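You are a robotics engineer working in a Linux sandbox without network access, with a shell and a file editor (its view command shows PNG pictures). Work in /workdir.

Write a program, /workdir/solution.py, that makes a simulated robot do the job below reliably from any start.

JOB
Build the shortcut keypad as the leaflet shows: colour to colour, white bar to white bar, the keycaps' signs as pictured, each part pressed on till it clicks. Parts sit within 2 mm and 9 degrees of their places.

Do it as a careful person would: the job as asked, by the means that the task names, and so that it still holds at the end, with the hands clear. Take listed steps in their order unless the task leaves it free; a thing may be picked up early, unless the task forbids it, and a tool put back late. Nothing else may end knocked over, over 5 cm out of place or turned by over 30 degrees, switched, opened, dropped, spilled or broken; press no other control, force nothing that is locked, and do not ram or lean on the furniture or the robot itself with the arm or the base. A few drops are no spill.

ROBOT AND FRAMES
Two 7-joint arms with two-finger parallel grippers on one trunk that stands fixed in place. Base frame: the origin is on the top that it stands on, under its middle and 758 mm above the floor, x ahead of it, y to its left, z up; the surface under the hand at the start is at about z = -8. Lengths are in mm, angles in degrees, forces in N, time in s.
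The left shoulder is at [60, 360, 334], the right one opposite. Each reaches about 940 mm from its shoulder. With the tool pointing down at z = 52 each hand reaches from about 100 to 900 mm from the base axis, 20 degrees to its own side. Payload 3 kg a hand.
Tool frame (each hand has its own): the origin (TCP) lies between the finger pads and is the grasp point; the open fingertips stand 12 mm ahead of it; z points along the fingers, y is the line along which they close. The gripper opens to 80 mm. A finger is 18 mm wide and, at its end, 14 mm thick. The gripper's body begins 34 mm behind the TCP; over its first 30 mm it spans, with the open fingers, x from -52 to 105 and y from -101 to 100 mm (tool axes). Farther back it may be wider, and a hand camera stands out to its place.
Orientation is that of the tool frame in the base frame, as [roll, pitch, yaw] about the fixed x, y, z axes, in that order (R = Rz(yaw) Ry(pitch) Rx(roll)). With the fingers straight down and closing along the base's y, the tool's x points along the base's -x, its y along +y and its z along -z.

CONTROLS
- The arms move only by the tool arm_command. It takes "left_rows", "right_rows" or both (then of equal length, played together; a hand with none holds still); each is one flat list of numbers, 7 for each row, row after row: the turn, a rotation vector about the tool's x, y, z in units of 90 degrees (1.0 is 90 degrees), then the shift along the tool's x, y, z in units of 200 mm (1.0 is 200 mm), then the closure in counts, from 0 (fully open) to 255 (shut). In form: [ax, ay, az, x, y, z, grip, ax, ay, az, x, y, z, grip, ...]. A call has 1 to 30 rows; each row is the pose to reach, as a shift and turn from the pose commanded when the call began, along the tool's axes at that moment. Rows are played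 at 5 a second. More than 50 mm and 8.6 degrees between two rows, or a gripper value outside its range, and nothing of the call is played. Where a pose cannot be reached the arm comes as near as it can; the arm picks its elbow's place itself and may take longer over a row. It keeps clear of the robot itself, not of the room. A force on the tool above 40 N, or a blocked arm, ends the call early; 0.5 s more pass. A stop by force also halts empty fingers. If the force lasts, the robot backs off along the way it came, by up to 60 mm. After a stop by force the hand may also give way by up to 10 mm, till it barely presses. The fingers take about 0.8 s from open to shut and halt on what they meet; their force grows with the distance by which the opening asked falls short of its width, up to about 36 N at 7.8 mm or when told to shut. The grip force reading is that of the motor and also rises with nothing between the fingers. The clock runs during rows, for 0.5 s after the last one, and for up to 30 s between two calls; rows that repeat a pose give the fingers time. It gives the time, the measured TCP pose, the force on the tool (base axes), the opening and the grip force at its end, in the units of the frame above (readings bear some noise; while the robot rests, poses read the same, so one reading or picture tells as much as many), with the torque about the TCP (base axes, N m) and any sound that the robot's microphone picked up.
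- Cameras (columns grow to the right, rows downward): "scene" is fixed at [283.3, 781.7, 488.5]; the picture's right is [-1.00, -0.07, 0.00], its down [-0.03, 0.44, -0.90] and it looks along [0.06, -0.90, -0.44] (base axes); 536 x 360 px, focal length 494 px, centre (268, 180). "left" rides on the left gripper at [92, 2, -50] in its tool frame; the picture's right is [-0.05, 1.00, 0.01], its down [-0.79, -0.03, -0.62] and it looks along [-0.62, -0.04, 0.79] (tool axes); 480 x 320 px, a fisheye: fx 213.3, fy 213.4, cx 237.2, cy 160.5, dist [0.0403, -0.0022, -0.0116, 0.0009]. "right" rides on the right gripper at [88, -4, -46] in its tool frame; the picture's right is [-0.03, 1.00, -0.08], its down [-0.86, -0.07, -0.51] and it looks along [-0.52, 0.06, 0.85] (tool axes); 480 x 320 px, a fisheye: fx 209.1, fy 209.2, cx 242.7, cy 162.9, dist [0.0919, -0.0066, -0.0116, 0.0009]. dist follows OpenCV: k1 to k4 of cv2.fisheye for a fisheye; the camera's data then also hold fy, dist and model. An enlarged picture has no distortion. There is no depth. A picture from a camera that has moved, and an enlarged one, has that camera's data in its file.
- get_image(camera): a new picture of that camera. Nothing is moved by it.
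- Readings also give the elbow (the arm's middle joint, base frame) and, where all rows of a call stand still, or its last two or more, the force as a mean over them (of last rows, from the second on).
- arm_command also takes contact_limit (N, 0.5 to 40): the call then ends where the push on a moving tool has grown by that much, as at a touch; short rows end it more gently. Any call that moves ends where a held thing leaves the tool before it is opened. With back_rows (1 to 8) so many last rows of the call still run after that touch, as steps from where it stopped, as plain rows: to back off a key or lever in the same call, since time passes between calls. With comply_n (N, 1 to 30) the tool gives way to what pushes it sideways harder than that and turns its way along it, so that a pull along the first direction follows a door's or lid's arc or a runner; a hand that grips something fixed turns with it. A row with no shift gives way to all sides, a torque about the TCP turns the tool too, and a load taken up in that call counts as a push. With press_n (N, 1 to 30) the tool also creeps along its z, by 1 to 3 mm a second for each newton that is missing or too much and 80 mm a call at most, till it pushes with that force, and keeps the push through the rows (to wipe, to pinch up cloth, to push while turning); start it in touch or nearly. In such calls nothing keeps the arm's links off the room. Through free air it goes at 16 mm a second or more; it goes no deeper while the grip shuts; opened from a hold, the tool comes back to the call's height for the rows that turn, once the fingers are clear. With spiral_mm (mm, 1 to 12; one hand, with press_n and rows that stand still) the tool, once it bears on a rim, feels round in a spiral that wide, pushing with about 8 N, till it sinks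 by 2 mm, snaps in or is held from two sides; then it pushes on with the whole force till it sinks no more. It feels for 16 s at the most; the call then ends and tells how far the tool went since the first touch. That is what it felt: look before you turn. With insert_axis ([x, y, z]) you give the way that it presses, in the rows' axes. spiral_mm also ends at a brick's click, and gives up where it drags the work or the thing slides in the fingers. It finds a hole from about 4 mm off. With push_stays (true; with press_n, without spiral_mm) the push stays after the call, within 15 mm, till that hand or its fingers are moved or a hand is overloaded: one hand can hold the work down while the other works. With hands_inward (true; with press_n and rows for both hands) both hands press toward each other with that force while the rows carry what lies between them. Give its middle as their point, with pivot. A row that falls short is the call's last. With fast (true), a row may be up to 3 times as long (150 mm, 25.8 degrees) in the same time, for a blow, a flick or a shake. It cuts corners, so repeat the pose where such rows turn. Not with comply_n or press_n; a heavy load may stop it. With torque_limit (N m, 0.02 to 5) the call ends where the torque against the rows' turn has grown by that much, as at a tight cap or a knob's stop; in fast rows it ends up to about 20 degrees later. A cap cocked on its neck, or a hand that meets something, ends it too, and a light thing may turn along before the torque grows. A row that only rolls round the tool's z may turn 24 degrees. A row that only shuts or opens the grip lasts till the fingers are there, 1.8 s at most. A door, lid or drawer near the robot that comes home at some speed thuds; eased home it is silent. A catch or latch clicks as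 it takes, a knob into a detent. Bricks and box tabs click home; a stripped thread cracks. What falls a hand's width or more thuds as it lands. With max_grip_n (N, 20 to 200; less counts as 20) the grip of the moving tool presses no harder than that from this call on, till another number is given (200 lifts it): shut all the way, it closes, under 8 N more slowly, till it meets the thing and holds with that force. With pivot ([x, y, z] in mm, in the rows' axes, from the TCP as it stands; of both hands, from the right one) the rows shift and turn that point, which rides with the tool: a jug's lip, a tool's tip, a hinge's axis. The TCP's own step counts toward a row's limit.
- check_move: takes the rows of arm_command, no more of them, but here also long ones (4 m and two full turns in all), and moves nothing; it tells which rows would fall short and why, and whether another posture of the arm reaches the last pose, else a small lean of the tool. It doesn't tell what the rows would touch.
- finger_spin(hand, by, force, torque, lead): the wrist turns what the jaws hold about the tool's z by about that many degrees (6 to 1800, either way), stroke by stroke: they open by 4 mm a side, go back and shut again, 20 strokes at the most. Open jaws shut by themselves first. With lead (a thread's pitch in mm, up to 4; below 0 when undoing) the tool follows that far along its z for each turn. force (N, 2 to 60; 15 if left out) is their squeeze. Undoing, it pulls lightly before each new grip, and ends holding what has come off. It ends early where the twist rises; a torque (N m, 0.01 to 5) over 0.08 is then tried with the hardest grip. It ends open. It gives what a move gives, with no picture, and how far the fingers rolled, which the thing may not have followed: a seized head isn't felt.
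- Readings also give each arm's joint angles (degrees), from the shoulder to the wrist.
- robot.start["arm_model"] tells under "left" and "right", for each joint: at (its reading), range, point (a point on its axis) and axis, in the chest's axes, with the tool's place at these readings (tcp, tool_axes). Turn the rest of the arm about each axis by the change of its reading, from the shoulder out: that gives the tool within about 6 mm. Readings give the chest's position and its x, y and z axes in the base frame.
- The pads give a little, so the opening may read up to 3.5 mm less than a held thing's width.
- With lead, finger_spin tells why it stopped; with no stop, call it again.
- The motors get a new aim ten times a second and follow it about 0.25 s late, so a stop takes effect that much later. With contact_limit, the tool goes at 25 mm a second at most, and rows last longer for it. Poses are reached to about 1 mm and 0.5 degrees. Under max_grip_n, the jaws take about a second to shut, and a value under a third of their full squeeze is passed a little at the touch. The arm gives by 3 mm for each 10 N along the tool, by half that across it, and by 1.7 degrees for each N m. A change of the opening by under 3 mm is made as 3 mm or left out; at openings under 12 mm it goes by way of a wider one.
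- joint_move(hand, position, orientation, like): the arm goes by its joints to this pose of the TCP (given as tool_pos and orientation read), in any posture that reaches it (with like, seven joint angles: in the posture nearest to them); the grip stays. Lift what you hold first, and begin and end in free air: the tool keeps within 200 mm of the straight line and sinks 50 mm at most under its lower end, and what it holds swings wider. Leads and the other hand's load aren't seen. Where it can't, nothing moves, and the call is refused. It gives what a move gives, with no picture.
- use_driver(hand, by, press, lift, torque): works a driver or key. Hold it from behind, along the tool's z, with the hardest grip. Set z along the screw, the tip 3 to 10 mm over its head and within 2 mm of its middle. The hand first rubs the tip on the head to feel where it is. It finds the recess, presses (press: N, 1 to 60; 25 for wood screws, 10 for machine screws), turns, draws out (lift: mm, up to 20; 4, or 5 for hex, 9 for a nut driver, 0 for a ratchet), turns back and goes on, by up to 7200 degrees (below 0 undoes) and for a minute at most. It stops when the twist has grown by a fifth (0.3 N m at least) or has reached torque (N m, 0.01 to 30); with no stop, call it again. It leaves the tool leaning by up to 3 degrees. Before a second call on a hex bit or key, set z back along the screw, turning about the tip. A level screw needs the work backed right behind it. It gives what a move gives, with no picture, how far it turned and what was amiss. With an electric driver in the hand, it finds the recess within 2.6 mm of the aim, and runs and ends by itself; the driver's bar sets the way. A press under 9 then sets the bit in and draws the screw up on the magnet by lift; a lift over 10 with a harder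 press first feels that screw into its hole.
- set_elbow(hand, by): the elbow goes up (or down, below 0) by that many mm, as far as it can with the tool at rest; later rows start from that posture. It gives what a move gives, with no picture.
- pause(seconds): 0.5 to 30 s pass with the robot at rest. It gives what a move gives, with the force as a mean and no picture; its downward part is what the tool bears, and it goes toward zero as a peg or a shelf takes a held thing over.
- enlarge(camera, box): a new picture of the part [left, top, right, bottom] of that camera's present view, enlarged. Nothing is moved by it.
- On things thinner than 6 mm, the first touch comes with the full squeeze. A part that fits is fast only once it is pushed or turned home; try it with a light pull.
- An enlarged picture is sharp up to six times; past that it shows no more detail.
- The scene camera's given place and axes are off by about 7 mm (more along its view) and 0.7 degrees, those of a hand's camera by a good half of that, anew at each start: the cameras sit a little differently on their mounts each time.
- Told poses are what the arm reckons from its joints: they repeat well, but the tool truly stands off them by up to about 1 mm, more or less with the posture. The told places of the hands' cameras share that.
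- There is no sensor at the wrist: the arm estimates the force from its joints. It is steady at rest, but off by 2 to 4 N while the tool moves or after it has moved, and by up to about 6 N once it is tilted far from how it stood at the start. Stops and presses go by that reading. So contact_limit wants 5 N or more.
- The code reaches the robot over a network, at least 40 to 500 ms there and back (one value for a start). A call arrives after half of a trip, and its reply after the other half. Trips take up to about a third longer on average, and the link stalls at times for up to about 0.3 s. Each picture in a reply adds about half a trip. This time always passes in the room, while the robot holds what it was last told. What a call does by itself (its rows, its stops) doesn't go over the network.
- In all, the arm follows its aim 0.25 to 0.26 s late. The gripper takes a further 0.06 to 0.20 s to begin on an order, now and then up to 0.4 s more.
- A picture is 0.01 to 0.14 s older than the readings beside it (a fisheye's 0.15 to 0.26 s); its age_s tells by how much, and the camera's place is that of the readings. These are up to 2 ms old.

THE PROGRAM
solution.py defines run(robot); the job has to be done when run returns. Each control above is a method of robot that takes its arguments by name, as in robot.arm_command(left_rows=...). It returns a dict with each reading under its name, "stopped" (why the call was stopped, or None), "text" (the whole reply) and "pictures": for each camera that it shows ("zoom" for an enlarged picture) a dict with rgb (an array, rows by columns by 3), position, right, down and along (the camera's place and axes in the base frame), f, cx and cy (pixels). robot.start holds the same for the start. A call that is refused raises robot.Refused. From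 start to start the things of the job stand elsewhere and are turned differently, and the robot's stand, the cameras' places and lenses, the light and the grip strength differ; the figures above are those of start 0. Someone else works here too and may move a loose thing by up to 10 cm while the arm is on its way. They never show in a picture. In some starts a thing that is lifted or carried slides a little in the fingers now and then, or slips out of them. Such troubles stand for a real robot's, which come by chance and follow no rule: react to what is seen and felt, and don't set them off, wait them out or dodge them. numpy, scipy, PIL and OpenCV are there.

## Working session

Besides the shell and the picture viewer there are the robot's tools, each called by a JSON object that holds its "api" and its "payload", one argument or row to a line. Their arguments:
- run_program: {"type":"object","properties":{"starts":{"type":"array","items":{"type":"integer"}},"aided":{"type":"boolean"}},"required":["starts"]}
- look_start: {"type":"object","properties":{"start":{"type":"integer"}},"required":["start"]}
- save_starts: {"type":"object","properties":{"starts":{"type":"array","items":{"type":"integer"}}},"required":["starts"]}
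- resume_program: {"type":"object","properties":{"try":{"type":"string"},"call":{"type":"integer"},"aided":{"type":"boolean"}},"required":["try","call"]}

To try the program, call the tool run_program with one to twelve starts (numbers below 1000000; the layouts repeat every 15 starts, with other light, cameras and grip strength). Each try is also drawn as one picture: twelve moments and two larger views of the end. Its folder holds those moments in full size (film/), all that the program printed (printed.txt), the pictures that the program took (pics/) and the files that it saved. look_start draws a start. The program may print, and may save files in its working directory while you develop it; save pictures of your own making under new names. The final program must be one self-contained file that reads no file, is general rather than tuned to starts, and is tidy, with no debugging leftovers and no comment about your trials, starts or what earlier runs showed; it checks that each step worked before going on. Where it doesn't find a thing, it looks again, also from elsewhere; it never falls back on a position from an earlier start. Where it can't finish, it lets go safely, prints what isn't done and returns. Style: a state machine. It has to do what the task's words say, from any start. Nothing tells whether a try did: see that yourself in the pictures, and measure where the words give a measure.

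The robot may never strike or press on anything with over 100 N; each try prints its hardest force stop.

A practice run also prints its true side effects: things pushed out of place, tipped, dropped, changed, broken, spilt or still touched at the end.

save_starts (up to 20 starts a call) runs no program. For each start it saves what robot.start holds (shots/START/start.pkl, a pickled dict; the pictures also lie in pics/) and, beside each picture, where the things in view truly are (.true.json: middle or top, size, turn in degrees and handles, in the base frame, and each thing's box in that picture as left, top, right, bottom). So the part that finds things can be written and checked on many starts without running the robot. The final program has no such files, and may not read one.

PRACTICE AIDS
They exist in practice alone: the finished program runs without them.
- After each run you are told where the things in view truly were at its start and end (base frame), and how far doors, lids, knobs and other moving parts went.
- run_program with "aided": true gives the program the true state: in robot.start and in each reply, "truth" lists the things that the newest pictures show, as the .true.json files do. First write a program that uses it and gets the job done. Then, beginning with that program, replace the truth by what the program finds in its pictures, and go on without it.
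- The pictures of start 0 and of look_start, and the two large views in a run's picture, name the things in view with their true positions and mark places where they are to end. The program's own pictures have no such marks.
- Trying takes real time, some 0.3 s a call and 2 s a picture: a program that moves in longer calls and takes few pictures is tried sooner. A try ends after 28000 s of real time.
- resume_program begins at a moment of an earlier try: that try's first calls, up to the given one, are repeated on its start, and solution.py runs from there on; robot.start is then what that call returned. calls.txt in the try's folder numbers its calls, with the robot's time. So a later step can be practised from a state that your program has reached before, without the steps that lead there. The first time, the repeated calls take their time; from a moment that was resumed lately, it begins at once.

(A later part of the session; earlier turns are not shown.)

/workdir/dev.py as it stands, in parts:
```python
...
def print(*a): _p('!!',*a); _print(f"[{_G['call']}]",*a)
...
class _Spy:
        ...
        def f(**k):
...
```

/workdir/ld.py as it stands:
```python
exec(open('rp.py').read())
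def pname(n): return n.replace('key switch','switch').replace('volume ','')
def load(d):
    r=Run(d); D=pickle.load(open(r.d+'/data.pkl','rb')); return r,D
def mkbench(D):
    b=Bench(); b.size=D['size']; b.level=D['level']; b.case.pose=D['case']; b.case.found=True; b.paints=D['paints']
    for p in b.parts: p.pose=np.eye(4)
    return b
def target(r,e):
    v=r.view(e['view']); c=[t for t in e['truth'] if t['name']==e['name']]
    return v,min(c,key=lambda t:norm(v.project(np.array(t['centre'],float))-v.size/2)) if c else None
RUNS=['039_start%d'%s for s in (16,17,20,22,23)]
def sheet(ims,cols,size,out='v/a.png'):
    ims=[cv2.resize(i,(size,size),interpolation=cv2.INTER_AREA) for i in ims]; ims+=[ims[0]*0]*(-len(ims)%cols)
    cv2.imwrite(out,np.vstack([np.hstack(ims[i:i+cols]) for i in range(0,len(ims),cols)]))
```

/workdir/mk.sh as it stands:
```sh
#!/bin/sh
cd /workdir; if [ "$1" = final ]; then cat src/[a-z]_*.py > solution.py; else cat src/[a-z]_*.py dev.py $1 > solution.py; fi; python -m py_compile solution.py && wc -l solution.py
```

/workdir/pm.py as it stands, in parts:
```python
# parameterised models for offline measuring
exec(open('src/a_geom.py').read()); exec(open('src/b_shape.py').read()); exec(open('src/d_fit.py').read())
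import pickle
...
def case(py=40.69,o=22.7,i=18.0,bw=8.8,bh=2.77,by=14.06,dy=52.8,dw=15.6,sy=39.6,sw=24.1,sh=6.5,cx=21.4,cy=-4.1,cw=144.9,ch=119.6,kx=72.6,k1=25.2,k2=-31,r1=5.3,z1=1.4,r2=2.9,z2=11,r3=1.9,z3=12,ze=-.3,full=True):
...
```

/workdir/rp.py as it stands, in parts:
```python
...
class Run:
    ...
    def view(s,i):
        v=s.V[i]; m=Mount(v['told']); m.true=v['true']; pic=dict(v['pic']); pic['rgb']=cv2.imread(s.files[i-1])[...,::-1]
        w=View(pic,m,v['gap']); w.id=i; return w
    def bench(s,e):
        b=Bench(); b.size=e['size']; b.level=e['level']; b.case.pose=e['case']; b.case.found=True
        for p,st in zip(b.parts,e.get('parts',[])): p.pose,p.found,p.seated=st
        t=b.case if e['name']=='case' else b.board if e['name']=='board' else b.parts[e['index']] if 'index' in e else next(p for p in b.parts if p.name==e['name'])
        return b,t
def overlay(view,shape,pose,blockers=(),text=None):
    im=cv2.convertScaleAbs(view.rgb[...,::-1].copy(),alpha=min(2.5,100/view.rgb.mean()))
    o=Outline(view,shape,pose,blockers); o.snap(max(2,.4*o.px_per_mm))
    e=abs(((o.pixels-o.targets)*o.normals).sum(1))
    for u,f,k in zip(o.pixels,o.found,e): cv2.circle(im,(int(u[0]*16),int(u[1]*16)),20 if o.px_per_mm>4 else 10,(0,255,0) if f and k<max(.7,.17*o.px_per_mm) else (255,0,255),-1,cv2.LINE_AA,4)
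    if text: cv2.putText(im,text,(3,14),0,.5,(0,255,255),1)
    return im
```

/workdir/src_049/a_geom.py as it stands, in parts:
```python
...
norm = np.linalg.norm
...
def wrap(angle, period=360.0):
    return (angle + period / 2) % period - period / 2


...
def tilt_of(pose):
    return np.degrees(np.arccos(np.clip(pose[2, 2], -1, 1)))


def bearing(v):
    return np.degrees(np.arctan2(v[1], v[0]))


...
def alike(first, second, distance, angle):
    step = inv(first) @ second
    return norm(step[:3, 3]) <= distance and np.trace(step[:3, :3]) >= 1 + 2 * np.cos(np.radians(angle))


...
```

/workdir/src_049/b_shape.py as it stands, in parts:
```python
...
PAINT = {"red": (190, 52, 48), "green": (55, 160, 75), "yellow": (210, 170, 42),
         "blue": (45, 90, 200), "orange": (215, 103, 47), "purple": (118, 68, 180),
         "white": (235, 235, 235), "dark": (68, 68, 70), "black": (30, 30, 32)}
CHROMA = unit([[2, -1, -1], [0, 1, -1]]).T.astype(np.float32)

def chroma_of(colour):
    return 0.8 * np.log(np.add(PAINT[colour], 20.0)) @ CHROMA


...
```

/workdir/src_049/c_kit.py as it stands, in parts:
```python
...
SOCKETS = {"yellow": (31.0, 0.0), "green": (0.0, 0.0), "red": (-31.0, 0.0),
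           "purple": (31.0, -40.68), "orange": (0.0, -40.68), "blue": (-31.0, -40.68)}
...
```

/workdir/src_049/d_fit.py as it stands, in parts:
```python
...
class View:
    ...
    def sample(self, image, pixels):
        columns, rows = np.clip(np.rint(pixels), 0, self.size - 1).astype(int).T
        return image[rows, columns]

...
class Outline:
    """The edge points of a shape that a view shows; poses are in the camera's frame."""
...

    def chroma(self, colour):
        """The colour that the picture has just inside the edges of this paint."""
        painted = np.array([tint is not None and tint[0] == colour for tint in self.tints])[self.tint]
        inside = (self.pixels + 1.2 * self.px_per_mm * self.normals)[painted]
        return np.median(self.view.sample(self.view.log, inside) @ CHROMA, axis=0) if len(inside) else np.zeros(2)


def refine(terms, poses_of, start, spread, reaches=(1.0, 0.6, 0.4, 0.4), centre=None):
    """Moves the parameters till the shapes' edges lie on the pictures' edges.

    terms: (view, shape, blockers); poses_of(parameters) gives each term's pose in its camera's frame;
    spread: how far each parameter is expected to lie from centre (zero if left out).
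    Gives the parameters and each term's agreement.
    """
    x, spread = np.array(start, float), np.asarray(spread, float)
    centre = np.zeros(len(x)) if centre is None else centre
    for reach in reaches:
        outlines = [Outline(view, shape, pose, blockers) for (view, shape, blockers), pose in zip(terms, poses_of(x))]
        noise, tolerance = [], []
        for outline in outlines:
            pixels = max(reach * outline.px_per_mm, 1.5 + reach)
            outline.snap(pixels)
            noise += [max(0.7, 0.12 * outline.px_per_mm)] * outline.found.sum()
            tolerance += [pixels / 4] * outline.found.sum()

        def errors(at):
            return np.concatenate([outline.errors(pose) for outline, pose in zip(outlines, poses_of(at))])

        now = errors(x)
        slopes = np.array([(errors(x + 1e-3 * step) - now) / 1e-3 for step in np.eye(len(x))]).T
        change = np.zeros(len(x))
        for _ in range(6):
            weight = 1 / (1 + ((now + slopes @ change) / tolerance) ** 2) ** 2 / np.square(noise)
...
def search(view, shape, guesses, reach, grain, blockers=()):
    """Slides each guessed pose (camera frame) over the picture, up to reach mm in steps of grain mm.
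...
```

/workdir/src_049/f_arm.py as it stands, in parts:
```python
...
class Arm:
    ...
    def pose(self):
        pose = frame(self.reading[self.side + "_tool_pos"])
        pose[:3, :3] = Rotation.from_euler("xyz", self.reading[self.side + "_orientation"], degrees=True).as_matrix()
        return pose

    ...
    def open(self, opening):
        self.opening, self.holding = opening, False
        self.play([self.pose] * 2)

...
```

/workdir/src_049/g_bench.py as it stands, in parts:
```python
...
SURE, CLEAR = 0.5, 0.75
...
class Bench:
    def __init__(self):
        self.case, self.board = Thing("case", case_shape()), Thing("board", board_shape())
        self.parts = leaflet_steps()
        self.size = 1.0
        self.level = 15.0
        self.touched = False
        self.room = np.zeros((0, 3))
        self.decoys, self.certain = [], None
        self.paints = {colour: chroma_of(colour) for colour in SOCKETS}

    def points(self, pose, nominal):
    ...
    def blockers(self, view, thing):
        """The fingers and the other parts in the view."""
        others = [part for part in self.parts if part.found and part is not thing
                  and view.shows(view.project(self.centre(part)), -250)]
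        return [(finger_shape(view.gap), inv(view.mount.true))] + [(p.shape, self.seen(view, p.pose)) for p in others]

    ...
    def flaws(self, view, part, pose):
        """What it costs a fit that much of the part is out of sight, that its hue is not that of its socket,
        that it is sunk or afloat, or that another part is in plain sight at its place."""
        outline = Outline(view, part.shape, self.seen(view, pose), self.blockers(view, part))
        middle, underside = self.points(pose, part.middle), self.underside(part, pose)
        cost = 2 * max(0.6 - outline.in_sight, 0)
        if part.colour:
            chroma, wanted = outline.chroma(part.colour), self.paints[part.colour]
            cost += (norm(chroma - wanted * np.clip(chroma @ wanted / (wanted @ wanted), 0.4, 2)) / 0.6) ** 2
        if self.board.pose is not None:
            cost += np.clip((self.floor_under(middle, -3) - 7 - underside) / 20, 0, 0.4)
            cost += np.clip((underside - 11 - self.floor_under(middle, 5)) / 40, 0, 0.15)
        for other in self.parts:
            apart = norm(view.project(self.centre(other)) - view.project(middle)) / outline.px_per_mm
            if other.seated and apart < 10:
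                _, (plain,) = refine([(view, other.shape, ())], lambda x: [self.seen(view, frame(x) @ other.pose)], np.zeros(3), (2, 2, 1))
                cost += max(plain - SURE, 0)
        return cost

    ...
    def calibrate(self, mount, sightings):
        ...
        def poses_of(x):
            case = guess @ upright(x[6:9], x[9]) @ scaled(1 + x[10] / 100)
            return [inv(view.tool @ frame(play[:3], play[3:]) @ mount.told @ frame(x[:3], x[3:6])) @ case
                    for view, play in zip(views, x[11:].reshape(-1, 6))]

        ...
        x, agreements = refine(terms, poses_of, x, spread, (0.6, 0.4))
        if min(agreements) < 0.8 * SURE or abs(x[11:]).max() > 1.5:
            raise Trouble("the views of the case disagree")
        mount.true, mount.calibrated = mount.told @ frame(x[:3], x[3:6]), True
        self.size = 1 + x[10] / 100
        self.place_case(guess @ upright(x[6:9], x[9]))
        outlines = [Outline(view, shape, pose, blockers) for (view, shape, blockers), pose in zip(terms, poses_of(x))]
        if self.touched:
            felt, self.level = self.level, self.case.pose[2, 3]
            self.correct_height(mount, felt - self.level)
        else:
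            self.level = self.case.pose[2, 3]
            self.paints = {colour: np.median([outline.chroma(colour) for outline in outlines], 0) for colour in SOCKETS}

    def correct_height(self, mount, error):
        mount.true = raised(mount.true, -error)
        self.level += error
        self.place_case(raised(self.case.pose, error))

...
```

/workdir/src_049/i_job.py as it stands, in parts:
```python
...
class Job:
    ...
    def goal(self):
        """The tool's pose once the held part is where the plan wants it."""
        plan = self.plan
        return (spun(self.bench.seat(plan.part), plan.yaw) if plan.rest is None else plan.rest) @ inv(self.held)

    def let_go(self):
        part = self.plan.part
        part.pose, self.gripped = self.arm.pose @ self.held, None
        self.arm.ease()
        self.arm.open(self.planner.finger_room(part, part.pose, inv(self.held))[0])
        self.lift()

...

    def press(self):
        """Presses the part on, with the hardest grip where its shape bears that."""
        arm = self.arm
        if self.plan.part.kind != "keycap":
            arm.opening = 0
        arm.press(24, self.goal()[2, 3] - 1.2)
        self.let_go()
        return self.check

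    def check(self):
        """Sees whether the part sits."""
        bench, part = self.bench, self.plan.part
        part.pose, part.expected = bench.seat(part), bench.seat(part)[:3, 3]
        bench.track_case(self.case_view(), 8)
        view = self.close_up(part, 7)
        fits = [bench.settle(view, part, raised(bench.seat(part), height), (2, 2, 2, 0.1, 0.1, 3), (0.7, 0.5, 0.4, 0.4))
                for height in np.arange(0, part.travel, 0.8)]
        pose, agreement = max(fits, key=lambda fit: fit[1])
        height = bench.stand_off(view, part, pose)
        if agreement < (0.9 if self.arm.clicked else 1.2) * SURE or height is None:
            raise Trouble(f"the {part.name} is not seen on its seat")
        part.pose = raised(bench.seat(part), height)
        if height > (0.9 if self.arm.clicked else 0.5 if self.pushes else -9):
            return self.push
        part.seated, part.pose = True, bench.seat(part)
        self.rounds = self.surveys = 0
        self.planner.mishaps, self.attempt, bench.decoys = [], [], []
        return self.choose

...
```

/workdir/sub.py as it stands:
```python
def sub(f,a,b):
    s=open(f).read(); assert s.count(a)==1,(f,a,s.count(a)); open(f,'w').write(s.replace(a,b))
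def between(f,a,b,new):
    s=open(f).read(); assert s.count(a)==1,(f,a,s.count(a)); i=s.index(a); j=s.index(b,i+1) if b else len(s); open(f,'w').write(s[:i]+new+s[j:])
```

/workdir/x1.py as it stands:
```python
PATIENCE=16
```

View /workdir/v/a.png

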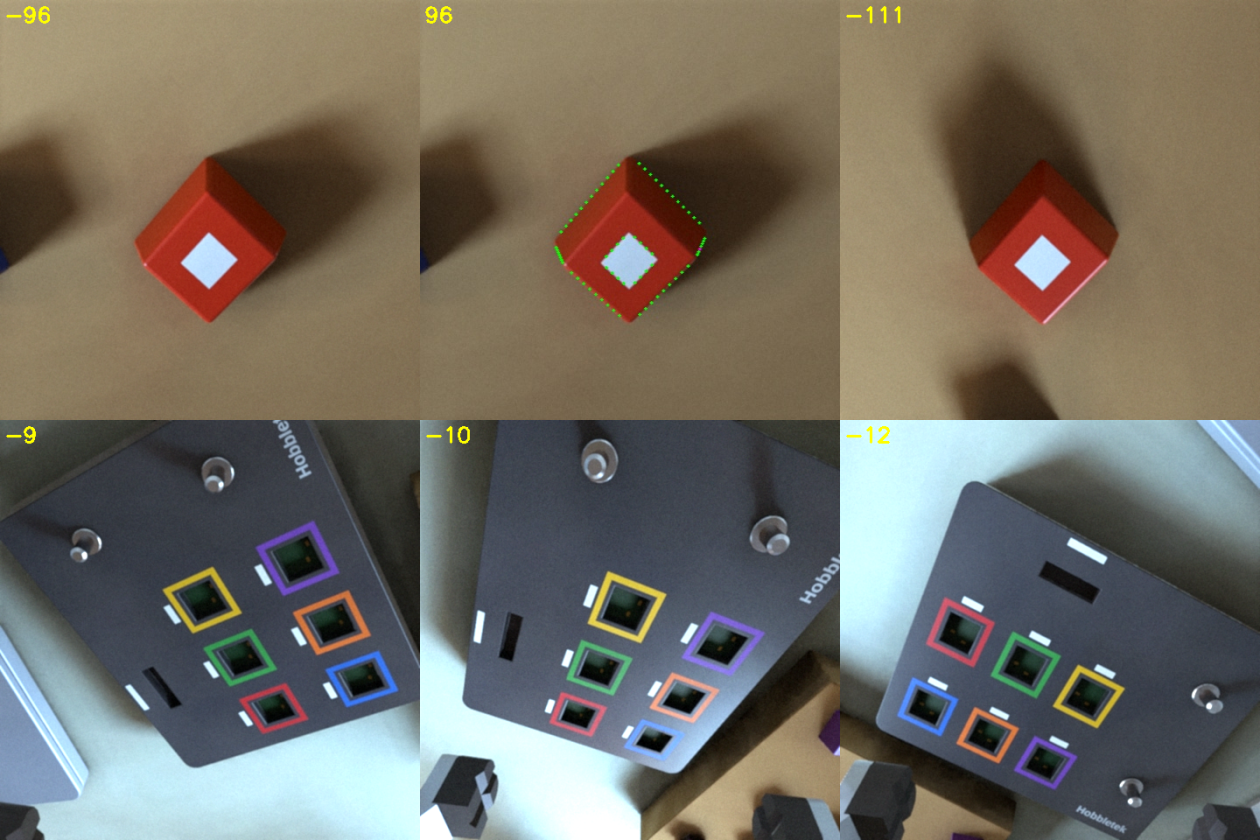

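```bash
cd /workdir && cat > t54.py <<'E'
exec(open('ld.py').read())
out=[]
def rgb_at(o,mask,off):
    p=(o.pixels+off*o.px_per_mm*o.normals)[mask]
    return o.view.sample(o.view.rgb,p).astype(float)
for d in sorted(glob.glob('runs/04[3-9]*')):
    try: r=Run(d[5:])
    except Exception as x: continue
    rec=dict(run=d[5:],frames=[],parts=[])
    cal={}
    for e in r.log:
        if e['state']=='calibrate' and e['q']>.5: cal[e['view']]=e
        if e['state']=='survey': break
    for e in cal.values():
        b,t=r.bench(e); v=r.view(e['view']); o=Outline(v,t.shape,b.seen(v,e['pose']),b.blockers(v,t)); f={}
        for c in list(SOCKETS)+['white']:
            m=np.array([x is not None and x[0]==c for x in o.tints])[o.tint]
            if m.sum()>3: f[c]=(rgb_at(o,m,1.2),rgb_at(o,m,-1.5),o.chroma(c),v.rgb.mean())
        rec['frames'].append(f)
    seen=set()
    first={}
    for e in r.log:
        if e['state']=='approach' and e['index']>0 and e['index']<13 and e['index'] not in first and tilt_of(e['pose'])<1: first[e['index']]=e['pose']
    for e in r.log:
        if e['state'] in('approach','survey') and e['index'] in first and alike(e['pose'],first[e['index']],3,180) and tilt_of(e['pose'])<1 and (e['view'],e['index']) not in seen:
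            seen.add((e['view'],e['index']))
            b,t=r.bench(e); v=r.view(e['view']); o=Outline(v,t.shape,b.seen(v,e['pose']),b.blockers(v,t))
            m=np.array([x is not None and x[0]==t.colour for x in o.tints])[o.tint]; w=np.array([x is not None and x[0]=='white' for x in o.tints])[o.tint]
            if m.sum()>5: rec['parts'].append(dict(state=e['state'],view=e['view'],colour=t.colour,kind=t.kind,rgb=rgb_at(o,m,1.2),white=rgb_at(o,w,.9),chroma=o.chroma(t.colour),mean=v.rgb.mean()))
    out.append(rec)
pickle.dump(out,open('hues.pkl','wb')); print(len(out),sum(len(x['parts']) for x in out))
E
time python t54.py
```

```text
Still running in the background as job /tmp/bash_jobs.1000/2211635f5063 (pid 15903).
```

```bash
cd /workdir && cat > t55.py <<'E'
exec(open('ld.py').read())
H=[h for h in pickle.load(open('hues.pkl','rb')) if len(h['frames'])>3]
C=list(SOCKETS)
def ang(v): return bearing(np.asarray(v).T)
def pct(x): return np.percentile(x,[0,1,10,50,90,99,100]).round(2)
def cost(ch,w): return (norm(ch-w*np.clip(ch@w/(w@w),.4,2))/.6)**2
print(len(H),sum(len(h['parts']) for h in H))
for h in H:
    h['log']={c:np.median([f[c][2] for f in h['frames'] if c in f],0) for c in C}
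    h['lin']={c:np.median([np.median(f[c][0]-f[c][1],0)@CHROMA for f in h['frames'] if c in f],0) for c in C}
for c in C:
    P=[(h,p) for h in H for p in h['parts'] if p['colour']==c]
    print('==',c,len(P),'nominal log',ang(chroma_of(c)).round(),'lin',ang(np.array(PAINT[c])@CHROMA).round())
    print(' cost now  ',pct([cost(p['chroma'],h['log'][c]) for h,p in P]))
    print(' cost nomin',pct([cost(p['chroma'],chroma_of(c)) for h,p in P]))
    print(' log angle ',pct([wrap(ang(p['chroma'])-ang(chroma_of(c))) for h,p in P]).round(),' rel frame',pct([wrap(ang(p['chroma'])-ang(h['log'][c])) for h,p in P]).round())
    lin=lambda p:ang(np.median(p['rgb']@CHROMA,0))
    print(' lin angle ',pct([wrap(lin(p)-ang(np.array(PAINT[c])@CHROMA)) for h,p in P]).round(),' rel frame',pct([wrap(lin(p)-ang(h['lin'][c])) for h,p in P]).round())
E
python t55.py
```

```text
56 1934
== yellow 310 nominal log 52.0 lin 47.0
 cost now   [0.   0.   0.   0.01 0.02 0.08 0.12]
 cost nomin [0.   0.   0.   0.   0.03 0.07 0.09]
 log angle  [-18. -10.  -4.   1.   5.   7.   9.]  rel frame [-19. -12.  -7.  -3.   1.   3.   4.]
 lin angle  [-17. -12.  -6.   2.   9.  14.  16.]  rel frame [-22. -16. -11.  -3.   3.   7.   9.]
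== green 325 nominal log 135.0 lin 130.0
 cost now   [0.   0.   0.   0.04 0.13 0.22 0.43]
 cost nomin [0.   0.   0.   0.02 0.1  0.19 0.38]
 log angle  [-104.  -48.  -30.  -11.    4.   12.   15.]  rel frame [-111.  -48.  -34.  -16.   -4.    0.    2.]
 lin angle  [-102.  -38.  -24.   -8.    6.   14.   17.]  rel frame [-98. -35. -22.  -6.   8.  15.  20.]
== red 338 nominal log 3.0 lin 1.0
 cost now   [0.   0.   0.   0.02 0.2  0.43 0.48]
 cost nomin [0.   0.   0.   0.02 0.12 0.21 0.26]
 log angle  [-9. -8. -3.  6. 13. 18. 33.]  rel frame [-11. -10.  -3.   5.  19.  26.  29.]
 lin angle  [-6. -5. -1.  3.  8. 15. 31.]  rel frame [-11.  -9.  -5.  -1.   8.  12.  27.]
== purple 323 nominal log -87.0 lin -94.0
 cost now   [0.   0.   0.   0.01 0.04 0.09 0.12]
 cost nomin [0.   0.   0.   0.01 0.04 0.08 0.12]
 log angle  [-16. -15.  -6.   4.  17.  30.  34.]  rel frame [-8. -7. -2.  7. 20. 32. 34.]
 lin angle  [-22. -14.  -5.   5.  19.  37.  44.]  rel frame [-20. -11.  -6.   5.  20.  37.  41.]
== orange 310 nominal log 29.0 lin 19.0
 cost now   [0.   0.   0.   0.01 0.03 0.07 0.09]
 cost nomin [0.   0.   0.   0.01 0.08 0.13 0.2 ]
 log angle  [-10.  -8.  -1.   5.  10.  13.  14.]  rel frame [-12. -10.  -7.  -1.   5.   9.  11.]
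 lin angle  [-8. -4.  0.  5. 10. 14. 16.]  rel frame [-12. -11.  -7.  -2.   2.   7.   8.]
== blue 328 nominal log -145.0 lin -136.0
 cost now   [0.   0.   0.   0.01 0.03 0.06 0.07]
 cost nomin [0.   0.   0.   0.01 0.03 0.06 0.08]
 log angle  [-5. -5. -2.  5. 13. 20. 23.]  rel frame [-8. -6. -0.  5. 14. 22. 23.]
 lin angle  [-9. -7. -4.  2.  8. 13. 15.]  rel frame [-8. -5. -1.  3.  9. 16. 18.]
```

```bash
cd /workdir && cat > t56.py <<'E'
exec(open('t55.py').read().split("for c in C:\n    P=")[0])
def pc(x): return str(np.percentile(x,[0,1,10,50,90,99,100]).round().astype(int))
def wb(rgb,white,k=1):
    w=np.median(white,0)+5 if len(white) else np.ones(3)
    return rgb/(w/w.mean())**k
def bright(rgb):
    s=norm(rgb@CHROMA,axis=1); return rgb[s>=np.median(s)].mean(0)
for h in H:
    h['wb']={c:np.median([wb(np.median(f[c][0]-f[c][1],0),f['white'][0]-f['white'][1])@CHROMA for f in h['frames'] if c in f],0) for c in C}
for name,ref,fun in (('mean','lin',lambda p:p['rgb'].mean(0)),('bright','lin',lambda p:bright(p['rgb'])),('bright wb','wb',lambda p:wb(bright(p['rgb']),p['white']))):
    print('#',name)
    for c in C:
        P=[(h,p) for h in H for p in h['parts'] if p['colour']==c]
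        a=np.array([ang(fun(p)@CHROMA) for h,p in P]); r=np.array([ang(h[ref][c]) for h,p in P]); s=np.array([p['state']=='survey' for h,p in P]); m=np.median(a)
        print(f'{c:7}',int(m),'abs',pc(wrap(a-m)),'rel near',pc(wrap(a-r)[~s]),'far',pc(wrap(a-r)[s]),'sat',np.percentile([norm(fun(p)@CHROMA)/(fun(p).mean()+10) for h,p in P],[0,1,10,50]).round(2))
E
python t56.py
```

```text
56 1934
# mean
yellow  49 abs [-19 -12  -7   0   6   9  11] rel near [-20 -13  -9  -3   1   6   7] far [-10  -9  -6  -3   1   5   5] sat [0.17 0.4  0.53 0.73]
green   125 abs [-97 -27 -11   0  11  17  28] rel near [-98 -23 -15  -4   7  14  24] far [-34 -34 -15  -1   7  16  19] sat [0.22 0.26 0.35 0.48]
red     4 abs [-24  -9  -5   0   5   9  26] rel near [-22 -11  -6  -1   5  11  25] far [-10 -10  -6   0   8   9  11] sat [0.2  0.32 0.62 0.89]
purple  -89 abs [-32 -18 -10   0  12  21  32] rel near [-26 -12  -6   3  16  25  31] far [-11  -9  -6   2  16  23  35] sat [0.16 0.19 0.32 0.44]
orange  24 abs [-16 -11  -6   0   5   7   9] rel near [-17 -11  -8  -2   2   6   7] far [-10 -10  -7  -2   2   7   7] sat [0.23 0.31 0.59 0.78]
blue    -135 abs [-7 -7 -5  0  5  8 10] rel near [-6 -5 -2  2  7 10 12] far [-6 -4 -2  3  7 10 11] sat [0.31 0.41 0.5  0.65]
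# bright
yellow  51 abs [-22 -13  -7   0   6   9  11] rel near [-22 -11  -7  -2   3   7   8] far [-8 -7 -5 -1  3  6  8] sat [0.34 0.4  0.57 0.76]
green   131 abs [-103  -26  -11    0   12   20   41] rel near [-99 -15  -8   2  15  24  43] far [-31 -28  -8   4  12  18  27] sat [0.22 0.25 0.37 0.53]
red     4 abs [-11  -8  -5   0   4   8  27] rel near [-12 -10  -7  -1   5  11  25] far [-12 -11  -6  -1   8   8  11] sat [0.34 0.46 0.69 0.92]
purple  -94 abs [-38 -24 -10   0  11  23  35] rel near [-37 -30 -10  -1  11  22  30] far [-14 -14  -9  -1  11  22  33] sat [0.17 0.22 0.36 0.49]
orange  25 abs [-14 -10  -6   0   5   8  10] rel near [-11 -10  -6  -1   3   7   8] far [-10  -9  -6  -1   3   8   8] sat [0.5  0.54 0.65 0.81]
blue    -136 abs [-6 -6 -4  0  4  8  9] rel near [-6 -6 -3  1  6  8 12] far [-5 -5 -3  2  6  8  9] sat [0.3  0.43 0.57 0.74]
# bright wb
yellow  46 abs [-11  -9  -4   0   4  20 146] rel near [-12 -10  -6   0   4  12 144] far [-7 -6 -5  0  5 27 33] sat [0.03 0.22 0.58 0.79]
green   125 abs [-88 -21  -9   0  12  43 122] rel near [-90 -25 -12  -3   6  24  57] far [-29 -26 -12  -1  11  70 118] sat [0.02 0.09 0.31 0.49]
red     4 abs [-169  -38   -5    0    4    8   36] rel near [-14 -10  -5   0   6   9  35] far [-170 -158   -7    1    8    9   17] sat [0.04 0.16 0.65 0.98]
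purple  -82 abs [-26 -20 -11   0   7  15  46] rel near [-20 -19  -6   4  12  19  45] far [-24 -14  -6   3  11  14  14] sat [0.04 0.14 0.3  0.45]
orange  23 abs [-58  -8  -4   0   5  39 168] rel near [-10  -7  -5   0   4   9  11] far [-58  -7  -4   2  12  49 169] sat [0.   0.12 0.61 0.86]
blue    -135 abs [-162  -22   -5    0    3    6   72] rel near [-7 -6 -1  4  7 10 11] far [-158  -34   -2    3    7   11   76] sat [0.04 0.26 0.48 0.66]
```

```bash
cd /workdir && cat > t57.py <<'E'
exec(open('t55.py').read().split("for c in C:\n    P=")[0])
HUES={"blue":-135,"purple":-89,"red":4,"orange":24,"yellow":49,"green":125}
def mis(rgb,colour):
    hue=rgb@CHROMA/(rgb.mean()+10)
    a=list(HUES.values())
    step=np.interp((bearing(hue)-a[0])%360+a[0],a+[a[0]+360],range(7))
    vivid=min(norm(hue)/.3,1)
    return vivid*min(.35*wrap(step-list(HUES).index(colour),6)**2,.8)+(1-vivid)*.15
for c in C:
    P=[(h,p) for h in H for p in h['parts'] if p['colour']==c]
    print(f'{c:7}','own',pct([mis(p['rgb'].mean(0),c) for h,p in P])[3:],'rival',pct([min(mis(p['rgb'].mean(0),k) for k in C if k!=c) for h,p in P])[:4],'old rival',pct([min(cost(p['chroma'],h['log'][k]) for k in C if k!=c) for h,p in P])[:4])
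    for h,p in P:
        if mis(p['rgb'].mean(0),c)>.14: print('    ',h['run'],p['view'],p['state'],p['kind'],round(mis(p['rgb'].mean(0),c),2),'median',round(mis(np.median(p['rgb'],0),c),2),'old',round(cost(p['chroma'],h['log'][c]),2))
# pairwise margins in surveys
for a,b in(('red','orange'),('orange','yellow'),('blue','purple')):
    M=[]
    for h in H:
        for kind in('switch','keycap'):
            A=[p for p in h['parts'] if p['colour']==a and p['kind']==kind and p['state']=='survey'][:1];B=[p for p in h['parts'] if p['colour']==b and p['kind']==kind and p['state']=='survey'][:1]
            for p in A:
                for q in B: M.append(mis(p['rgb'].mean(0),b)+mis(q['rgb'].mean(0),a)-mis(p['rgb'].mean(0),a)-mis(q['rgb'].mean(0),b))
    print(a,b,len(M),pct(M))
E
python t57.py
```

```text
56 1934
yellow  own [0.   0.02 0.1  0.17] rival [0.03 0.1  0.19 0.3 ] old rival [0.   0.03 0.08 0.22]
     048_start118 86 approach keycap 0.17 median 0.17 old 0.04
green   own [0.   0.01 0.05 0.77] rival [0.02 0.15 0.25 0.3 ] old rival [0.01 0.13 0.27 0.54]
     045_start114 148 approach keycap 0.77 median 0.76 old 0.43
     048_start129 98 approach keycap 0.15 median 0.48 old 0.11
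red     own [0.   0.03 0.09 0.58] rival [0.03 0.08 0.19 0.3 ] old rival [0.   0.08 0.13 0.31]
     045_start111 104 approach keycap 0.15 median 0.17 old 0.04
     047_start113 98 approach keycap 0.58 median 0.63 old 0.08
purple  own [0.   0.03 0.07 0.17] rival [0.05 0.12 0.2  0.28] old rival [0.15 0.17 0.27 0.41]
     045_start111 112 approach keycap 0.17 median 0.0 old 0.0
orange  own [0.   0.03 0.09 0.2 ] rival [0.03 0.09 0.17 0.27] old rival [0.04 0.08 0.16 0.23]
     048_start126 114 approach keycap 0.2 median 0.0 old 0.0
blue    own [0.   0.   0.01 0.01] rival [0.23 0.25 0.29 0.32] old rival [0.03 0.07 0.21 0.53]
red orange 85 [0.41 0.45 0.56 0.68 0.79 0.86 0.86]
orange yellow 78 [0.56 0.57 0.6  0.66 0.75 0.85 0.87]
blue purple 84 [0.48 0.49 0.51 0.66 0.77 0.84 0.94]
```

```bash
cd /workdir && cat > t58.py <<'E'
exec(open('ld.py').read())
ims=[]
for a in sys.argv[1:]:
    n,v=a.split(':'); r=Run(n); e=[e for e in r.log if e['view']==int(v)][-1]; b,t=r.bench(e); w=r.view(int(v))
    ims.append(overlay(w,t.shape,b.seen(w,e['pose']),b.blockers(w,t),f"{a} {e['q']:.2f}"))
sheet(ims,min(len(ims),4),300)
E
python t58.py 045_start114:148 047_start113:98 048_start129:98 048_start126:114 048_start118:86 045_start111:104 045_start111:112 049_start133:75
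```

```text
(no output)
```

View /workdir/v/a.png

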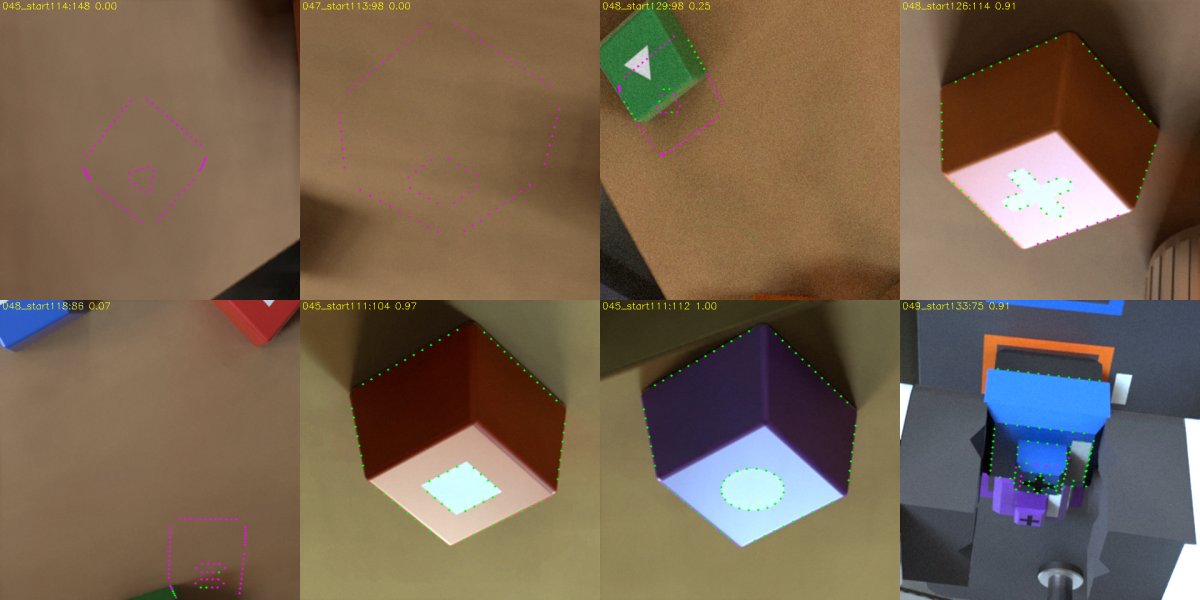

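```bash
cd /workdir && cat sub.py && cat > e.py <<'E'
from sub import *
between('src/d_fit.py','    def chroma(self, colour):','def refine(','''    def off_hue(self, colour):
        """How far the picture's hue just inside the edges of this paint is from that paint's, in steps from paint to paint."""
        painted = np.array([tint is not None and tint[0] == colour for tint in self.tints])[self.tint]
        rgb = self.view.sample(self.view.rgb, (self.pixels + 1.2 * self.px_per_mm * self.normals)[painted])
        chroma = (rgb @ CHROMA / (rgb.mean(1, keepdims=True) + 10)).sum(0) / max(len(rgb), 1)
        step = np.interp((bearing(chroma) - HUES["red"]) % 360 + HUES["red"], [*HUES.values(), HUES["red"] + 360], range(7))
        return np.interp(norm(chroma), (0, 0.25), (0.8, min(abs(wrap(step - list(HUES).index(colour), 6)), 1.5)))


''')
sub('src/b_shape.py','CHROMA = unit','HUES = {"red": 4, "orange": 24, "yellow": 49, "green": 125, "blue": 225, "purple": 271}\nCHROMA = unit')
sub('src/g_bench.py','''        self.paints = {colour: chroma_of(colour) for colour in SOCKETS}
''','')
sub('src/g_bench.py','''            chroma, wanted = outline.chroma(part.colour), self.paints[part.colour]
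            cost += (norm(chroma - wanted * np.clip(chroma @ wanted / (wanted @ wanted), 0.4, 2)) / 0.6) ** 2
''','''            cost += 0.35 * outline.off_hue(part.colour) ** 2
''')
sub('src/g_bench.py','that its hue is not that of its socket,','that its hue is wrong,')
sub('src/g_bench.py','''        outlines = [Outline(view, shape, pose, blockers) for (view, shape, blockers), pose in zip(terms, poses_of(x))]
        if self.touched:
            felt, self.level = self.level, self.case.pose[2, 3]
            self.correct_height(mount, felt - self.level)
        else:
            self.level = self.case.pose[2, 3]
            self.paints = {colour: np.median([outline.chroma(colour) for outline in outlines], 0) for colour in SOCKETS}
''','''        felt, self.level = self.level, self.case.pose[2, 3]
        if self.touched:
            self.correct_height(mount, felt - self.level)
''')
E
python e.py && sed -n '/def off_hue/,/^def refine/p' src/d_fit.py && cat > t57.py <<'E'
exec(open('t55.py').read().split("for c in C:\n    P=")[0])
def ch(rgb): return (rgb @ CHROMA / (rgb.mean(1, keepdims=True) + 10)).sum(0) / max(len(rgb), 1)
def mis(rgb,colour):
    chroma=ch(rgb)
    step = np.interp((bearing(chroma) - HUES["red"]) % 360 + HUES["red"], [*HUES.values(), HUES["red"] + 360], range(7))
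    return .35*np.interp(norm(chroma), (0, 0.25), (0.8, min(abs(wrap(step - list(HUES).index(colour), 6)), 1.5)))**2
for c in C:
    P=[(h,p) for h in H for p in h['parts'] if p['colour']==c]
    print(f'{c:7}','hue',pct([wrap(ang(ch(p['rgb']))-HUES[c])+HUES[c] for h,p in P])[1:-1].round(),'own',pct([mis(p['rgb'],c) for h,p in P])[3:],'rival',pct([min(mis(p['rgb'],k) for k in C if k!=c) for h,p in P])[:4],[(h['run'],p['view'],round(mis(p['rgb'],c),2)) for h,p in P if mis(p['rgb'],c)>.12])
E
python t57.py | sed -e 's/np.float64//g'; cat t36.py
```

```text
def sub(f,a,b):
    s=open(f).read(); assert s.count(a)==1,(f,a,s.count(a)); open(f,'w').write(s.replace(a,b))
def between(f,a,b,new):
    s=open(f).read(); assert s.count(a)==1,(f,a,s.count(a)); i=s.index(a); j=s.index(b,i+1) if b else len(s); open(f,'w').write(s[:i]+new+s[j:])
    def off_hue(self, colour):
        """How far the picture's hue just inside the edges of this paint is from that paint's, in steps from paint to paint."""
        painted = np.array([tint is not None and tint[0] == colour for tint in self.tints])[self.tint]
        rgb = self.view.sample(self.view.rgb, (self.pixels + 1.2 * self.px_per_mm * self.normals)[painted])
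        chroma = (rgb @ CHROMA / (rgb.mean(1, keepdims=True) + 10)).sum(0) / max(len(rgb), 1)
        step = np.interp((bearing(chroma) - HUES["red"]) % 360 + HUES["red"], [*HUES.values(), HUES["red"] + 360], range(7))
        return np.interp(norm(chroma), (0, 0.25), (0.8, min(abs(wrap(step - list(HUES).index(colour), 6)), 1.5)))


def refine(terms, poses_of, start, spread, reaches=(1.0, 0.6, 0.4, 0.4), centre=None):
56 1934
yellow  hue [36. 42. 48. 54. 58.] own [0.   0.03 0.09 0.15] rival [0.04 0.09 0.17 0.3 ] [('048_start118', 86, (0.15)), ('048_start129', 41, (0.13))]
green   hue [ 96. 112. 122. 134. 140.] own [0.   0.01 0.05 0.79] rival [0.01 0.13 0.23 0.29] [('045_start114', 148, (0.79))]
red     hue [-3.  0.  5. 10. 14.] own [0.   0.03 0.09 0.58] rival [0.03 0.09 0.18 0.3 ] [('047_start113', 98, (0.58))]
purple  hue [257. 263. 273. 286. 298.] own [0.   0.02 0.04 0.05] rival [0.13 0.16 0.22 0.29] []
orange  hue [15. 19. 24. 28. 31.] own [0.   0.03 0.07 0.11] rival [0.07 0.11 0.18 0.28] []
blue    hue [218. 220. 225. 230. 232.] own [0.   0.   0.01 0.02] rival [0.21 0.25 0.28 0.32] []
exec(open('ld.py').read())
from multiprocessing import Pool
cv2.setNumThreads(1)
r=Run(sys.argv[1]); lo,hi=int(sys.argv[2]),int(sys.argv[3])
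def work(e):
    b,t=r.bench(e); v=r.view(e['view']); B=[x for x in r.log if x['name']=='board']
    if B: b.board.pose=B[0]['pose']
    t0=time.time(); p,q=b.find_loose(v,t,e['guess'],t.extent[0]/2+2 if e['state']=='survey' else 18)
    return f"v{e['view']} {e['name']} was q{e['q']:.2f} t{tilt_of(e['pose']):.0f} u{b.underside(t,e['pose'])-b.level:.1f} | q{q:.2f} f{b.flaws(v,t,p):.2f} t{tilt_of(p):.0f} u{b.underside(t,p)-b.level:.1f} {b.points(p,t.middle)} {time.time()-t0:.1f}s"
print('\n'.join(Pool(2).map(work,[e for e in r.log if lo<=e['view']<=hi and e['index']>=0 and e['state'] in('survey','approach')])))
```

```bash
cd /workdir && cat > e.py <<'E'
from sub import *
sub('src/b_shape.py','{"red": 4, "orange": 24, "yellow": 49, "green": 125, "blue": 225, "purple": 271}','{"red": 5, "orange": 24, "yellow": 47, "green": 122, "blue": 225, "purple": 273}')
between('src/i_job.py','    def press(self):','    def check(self):','''    def press(self):
        """Lets the part down onto its catch. Only a keycap is pressed home while held: the others would slide, or jolt the hand."""
        force = 24 if self.plan.part.kind == "keycap" else self.arm.unloaded[2] + 5.5
        self.arm.press(force, self.goal()[2, 3] - 1.2)
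        self.let_go()
        return self.check

''')
sub('src/i_job.py','''        """Sees whether the part sits."""''','''        """Sees whether the part sits; with no click heard, that takes a push and a plain sight of it."""''')
sub('src/i_job.py','if agreement < (0.9 if self.arm.clicked else 1.2) * SURE or height is None:','if agreement < 0.9 * SURE or height is None:')
sub('src/i_job.py','0.5 if self.pushes else -9','0.5 if self.pushes and agreement > 1.2 * SURE else -9')
E
python e.py && cat > t59.py <<'E'
exec(open('ld.py').read())
from multiprocessing import Pool
cv2.setNumThreads(1)
def work(d):
    try: r=Run(d[5:])
    except Exception: return []
    out=[]
    for e in r.log:
        if e['state']=='approach' and 0<e.get('index',0)<13 and tilt_of(e['pose'])>10 and e['q']>.6:
            b,t=r.bench(e); v=r.view(e['view']); o=Outline(v,t.shape,b.seen(v,e['pose']),b.blockers(v,t))
            out.append((round(.35*o.off_hue(t.colour)**2,2),d[5:],e['view'],t.name,round(tilt_of(e['pose'])),round(e['q'],2)))
    return out
R=sorted(sum(Pool(2).map(work,sorted(glob.glob('runs/04*'))),[]),reverse=True)
print(len(R),np.percentile([x[0] for x in R],[50,90,99]))
for x in R[:8]: print(*x)
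E
time python t59.py; cat > t60.py <<'E'
import glob,re,numpy as np
Q={}
for r in sorted(glob.glob('runs/04[5-9]*'))+sorted(glob.glob('runs/05*')):
    qs=[];st=''
    for l in open(r+'/log.txt'):
        if l.startswith('== '):
            if qs: Q.setdefault(name.split()[-1],[]).append((max(qs),r[5:],v))
            qs=[]; w=l.split(); st=w[1]; name=' '.join(w[7:])
        m=re.search(r'settle v(\d+) .* q=([\d.]+)',l)
        if m and st=='check': qs.append(float(m.group(2))); v=m.group(1)
for k,v in Q.items(): print(k,len(v),np.percentile([x[0] for x in v],[0,1,5,50]).round(2),sorted(v)[:4])
E
python t60.py
```

```text
371 [0.   0.02 0.07]
0.1 044_start19 191 purple keycap 98 0.75
0.08 044_start26 63 yellow switch 90 0.81
0.08 044_start20 69 yellow switch 137 0.72
0.07 045_start105 66 purple switch 137 0.77
0.07 044_start29 166 orange keycap 99 0.84
0.07 043_start29 319 red keycap 98 0.86
0.06 044_start29 167 orange keycap 99 0.85
0.06 043_start29 318 red keycap 98 0.83
display 45 [0.79 0.8  0.83 0.93] [(0.79, '047_start116', '34'), (0.81, '048_start125', '32'), (0.83, '045_start112', '31'), (0.84, '045_start110', '32')]
switch 279 [0.84 0.88 0.9  0.97] [(0.84, '049_start136', '82'), (0.86, '048_start126', '62'), (0.87, '048_start123', '48'), (0.88, '048_start127', '40')]
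keycap 247 [0.76 0.77 0.88 1.  ] [(0.76, '047_start114', '114'), (0.77, '045_start114', '166'), (0.77, '048_start121', '102'), (0.77, '048_start121', '126')]
knob 94 [0.73 0.77 0.79 0.86] [(0.73, '049_start138', '148'), (0.77, '048_start121', '187'), (0.77, '049_start138', '158'), (0.78, '045_start107', '153')]
real	1m22.143s
user	2m6.583s
sys	0m0.506s
```

```bash
cd /workdir && ./mk.sh x1.py && python -c "import ast;ast.parse(open('solution.py').read())" && grep -n "paints\|\.chroma(" solution.py
```

```text
2081 solution.py
```

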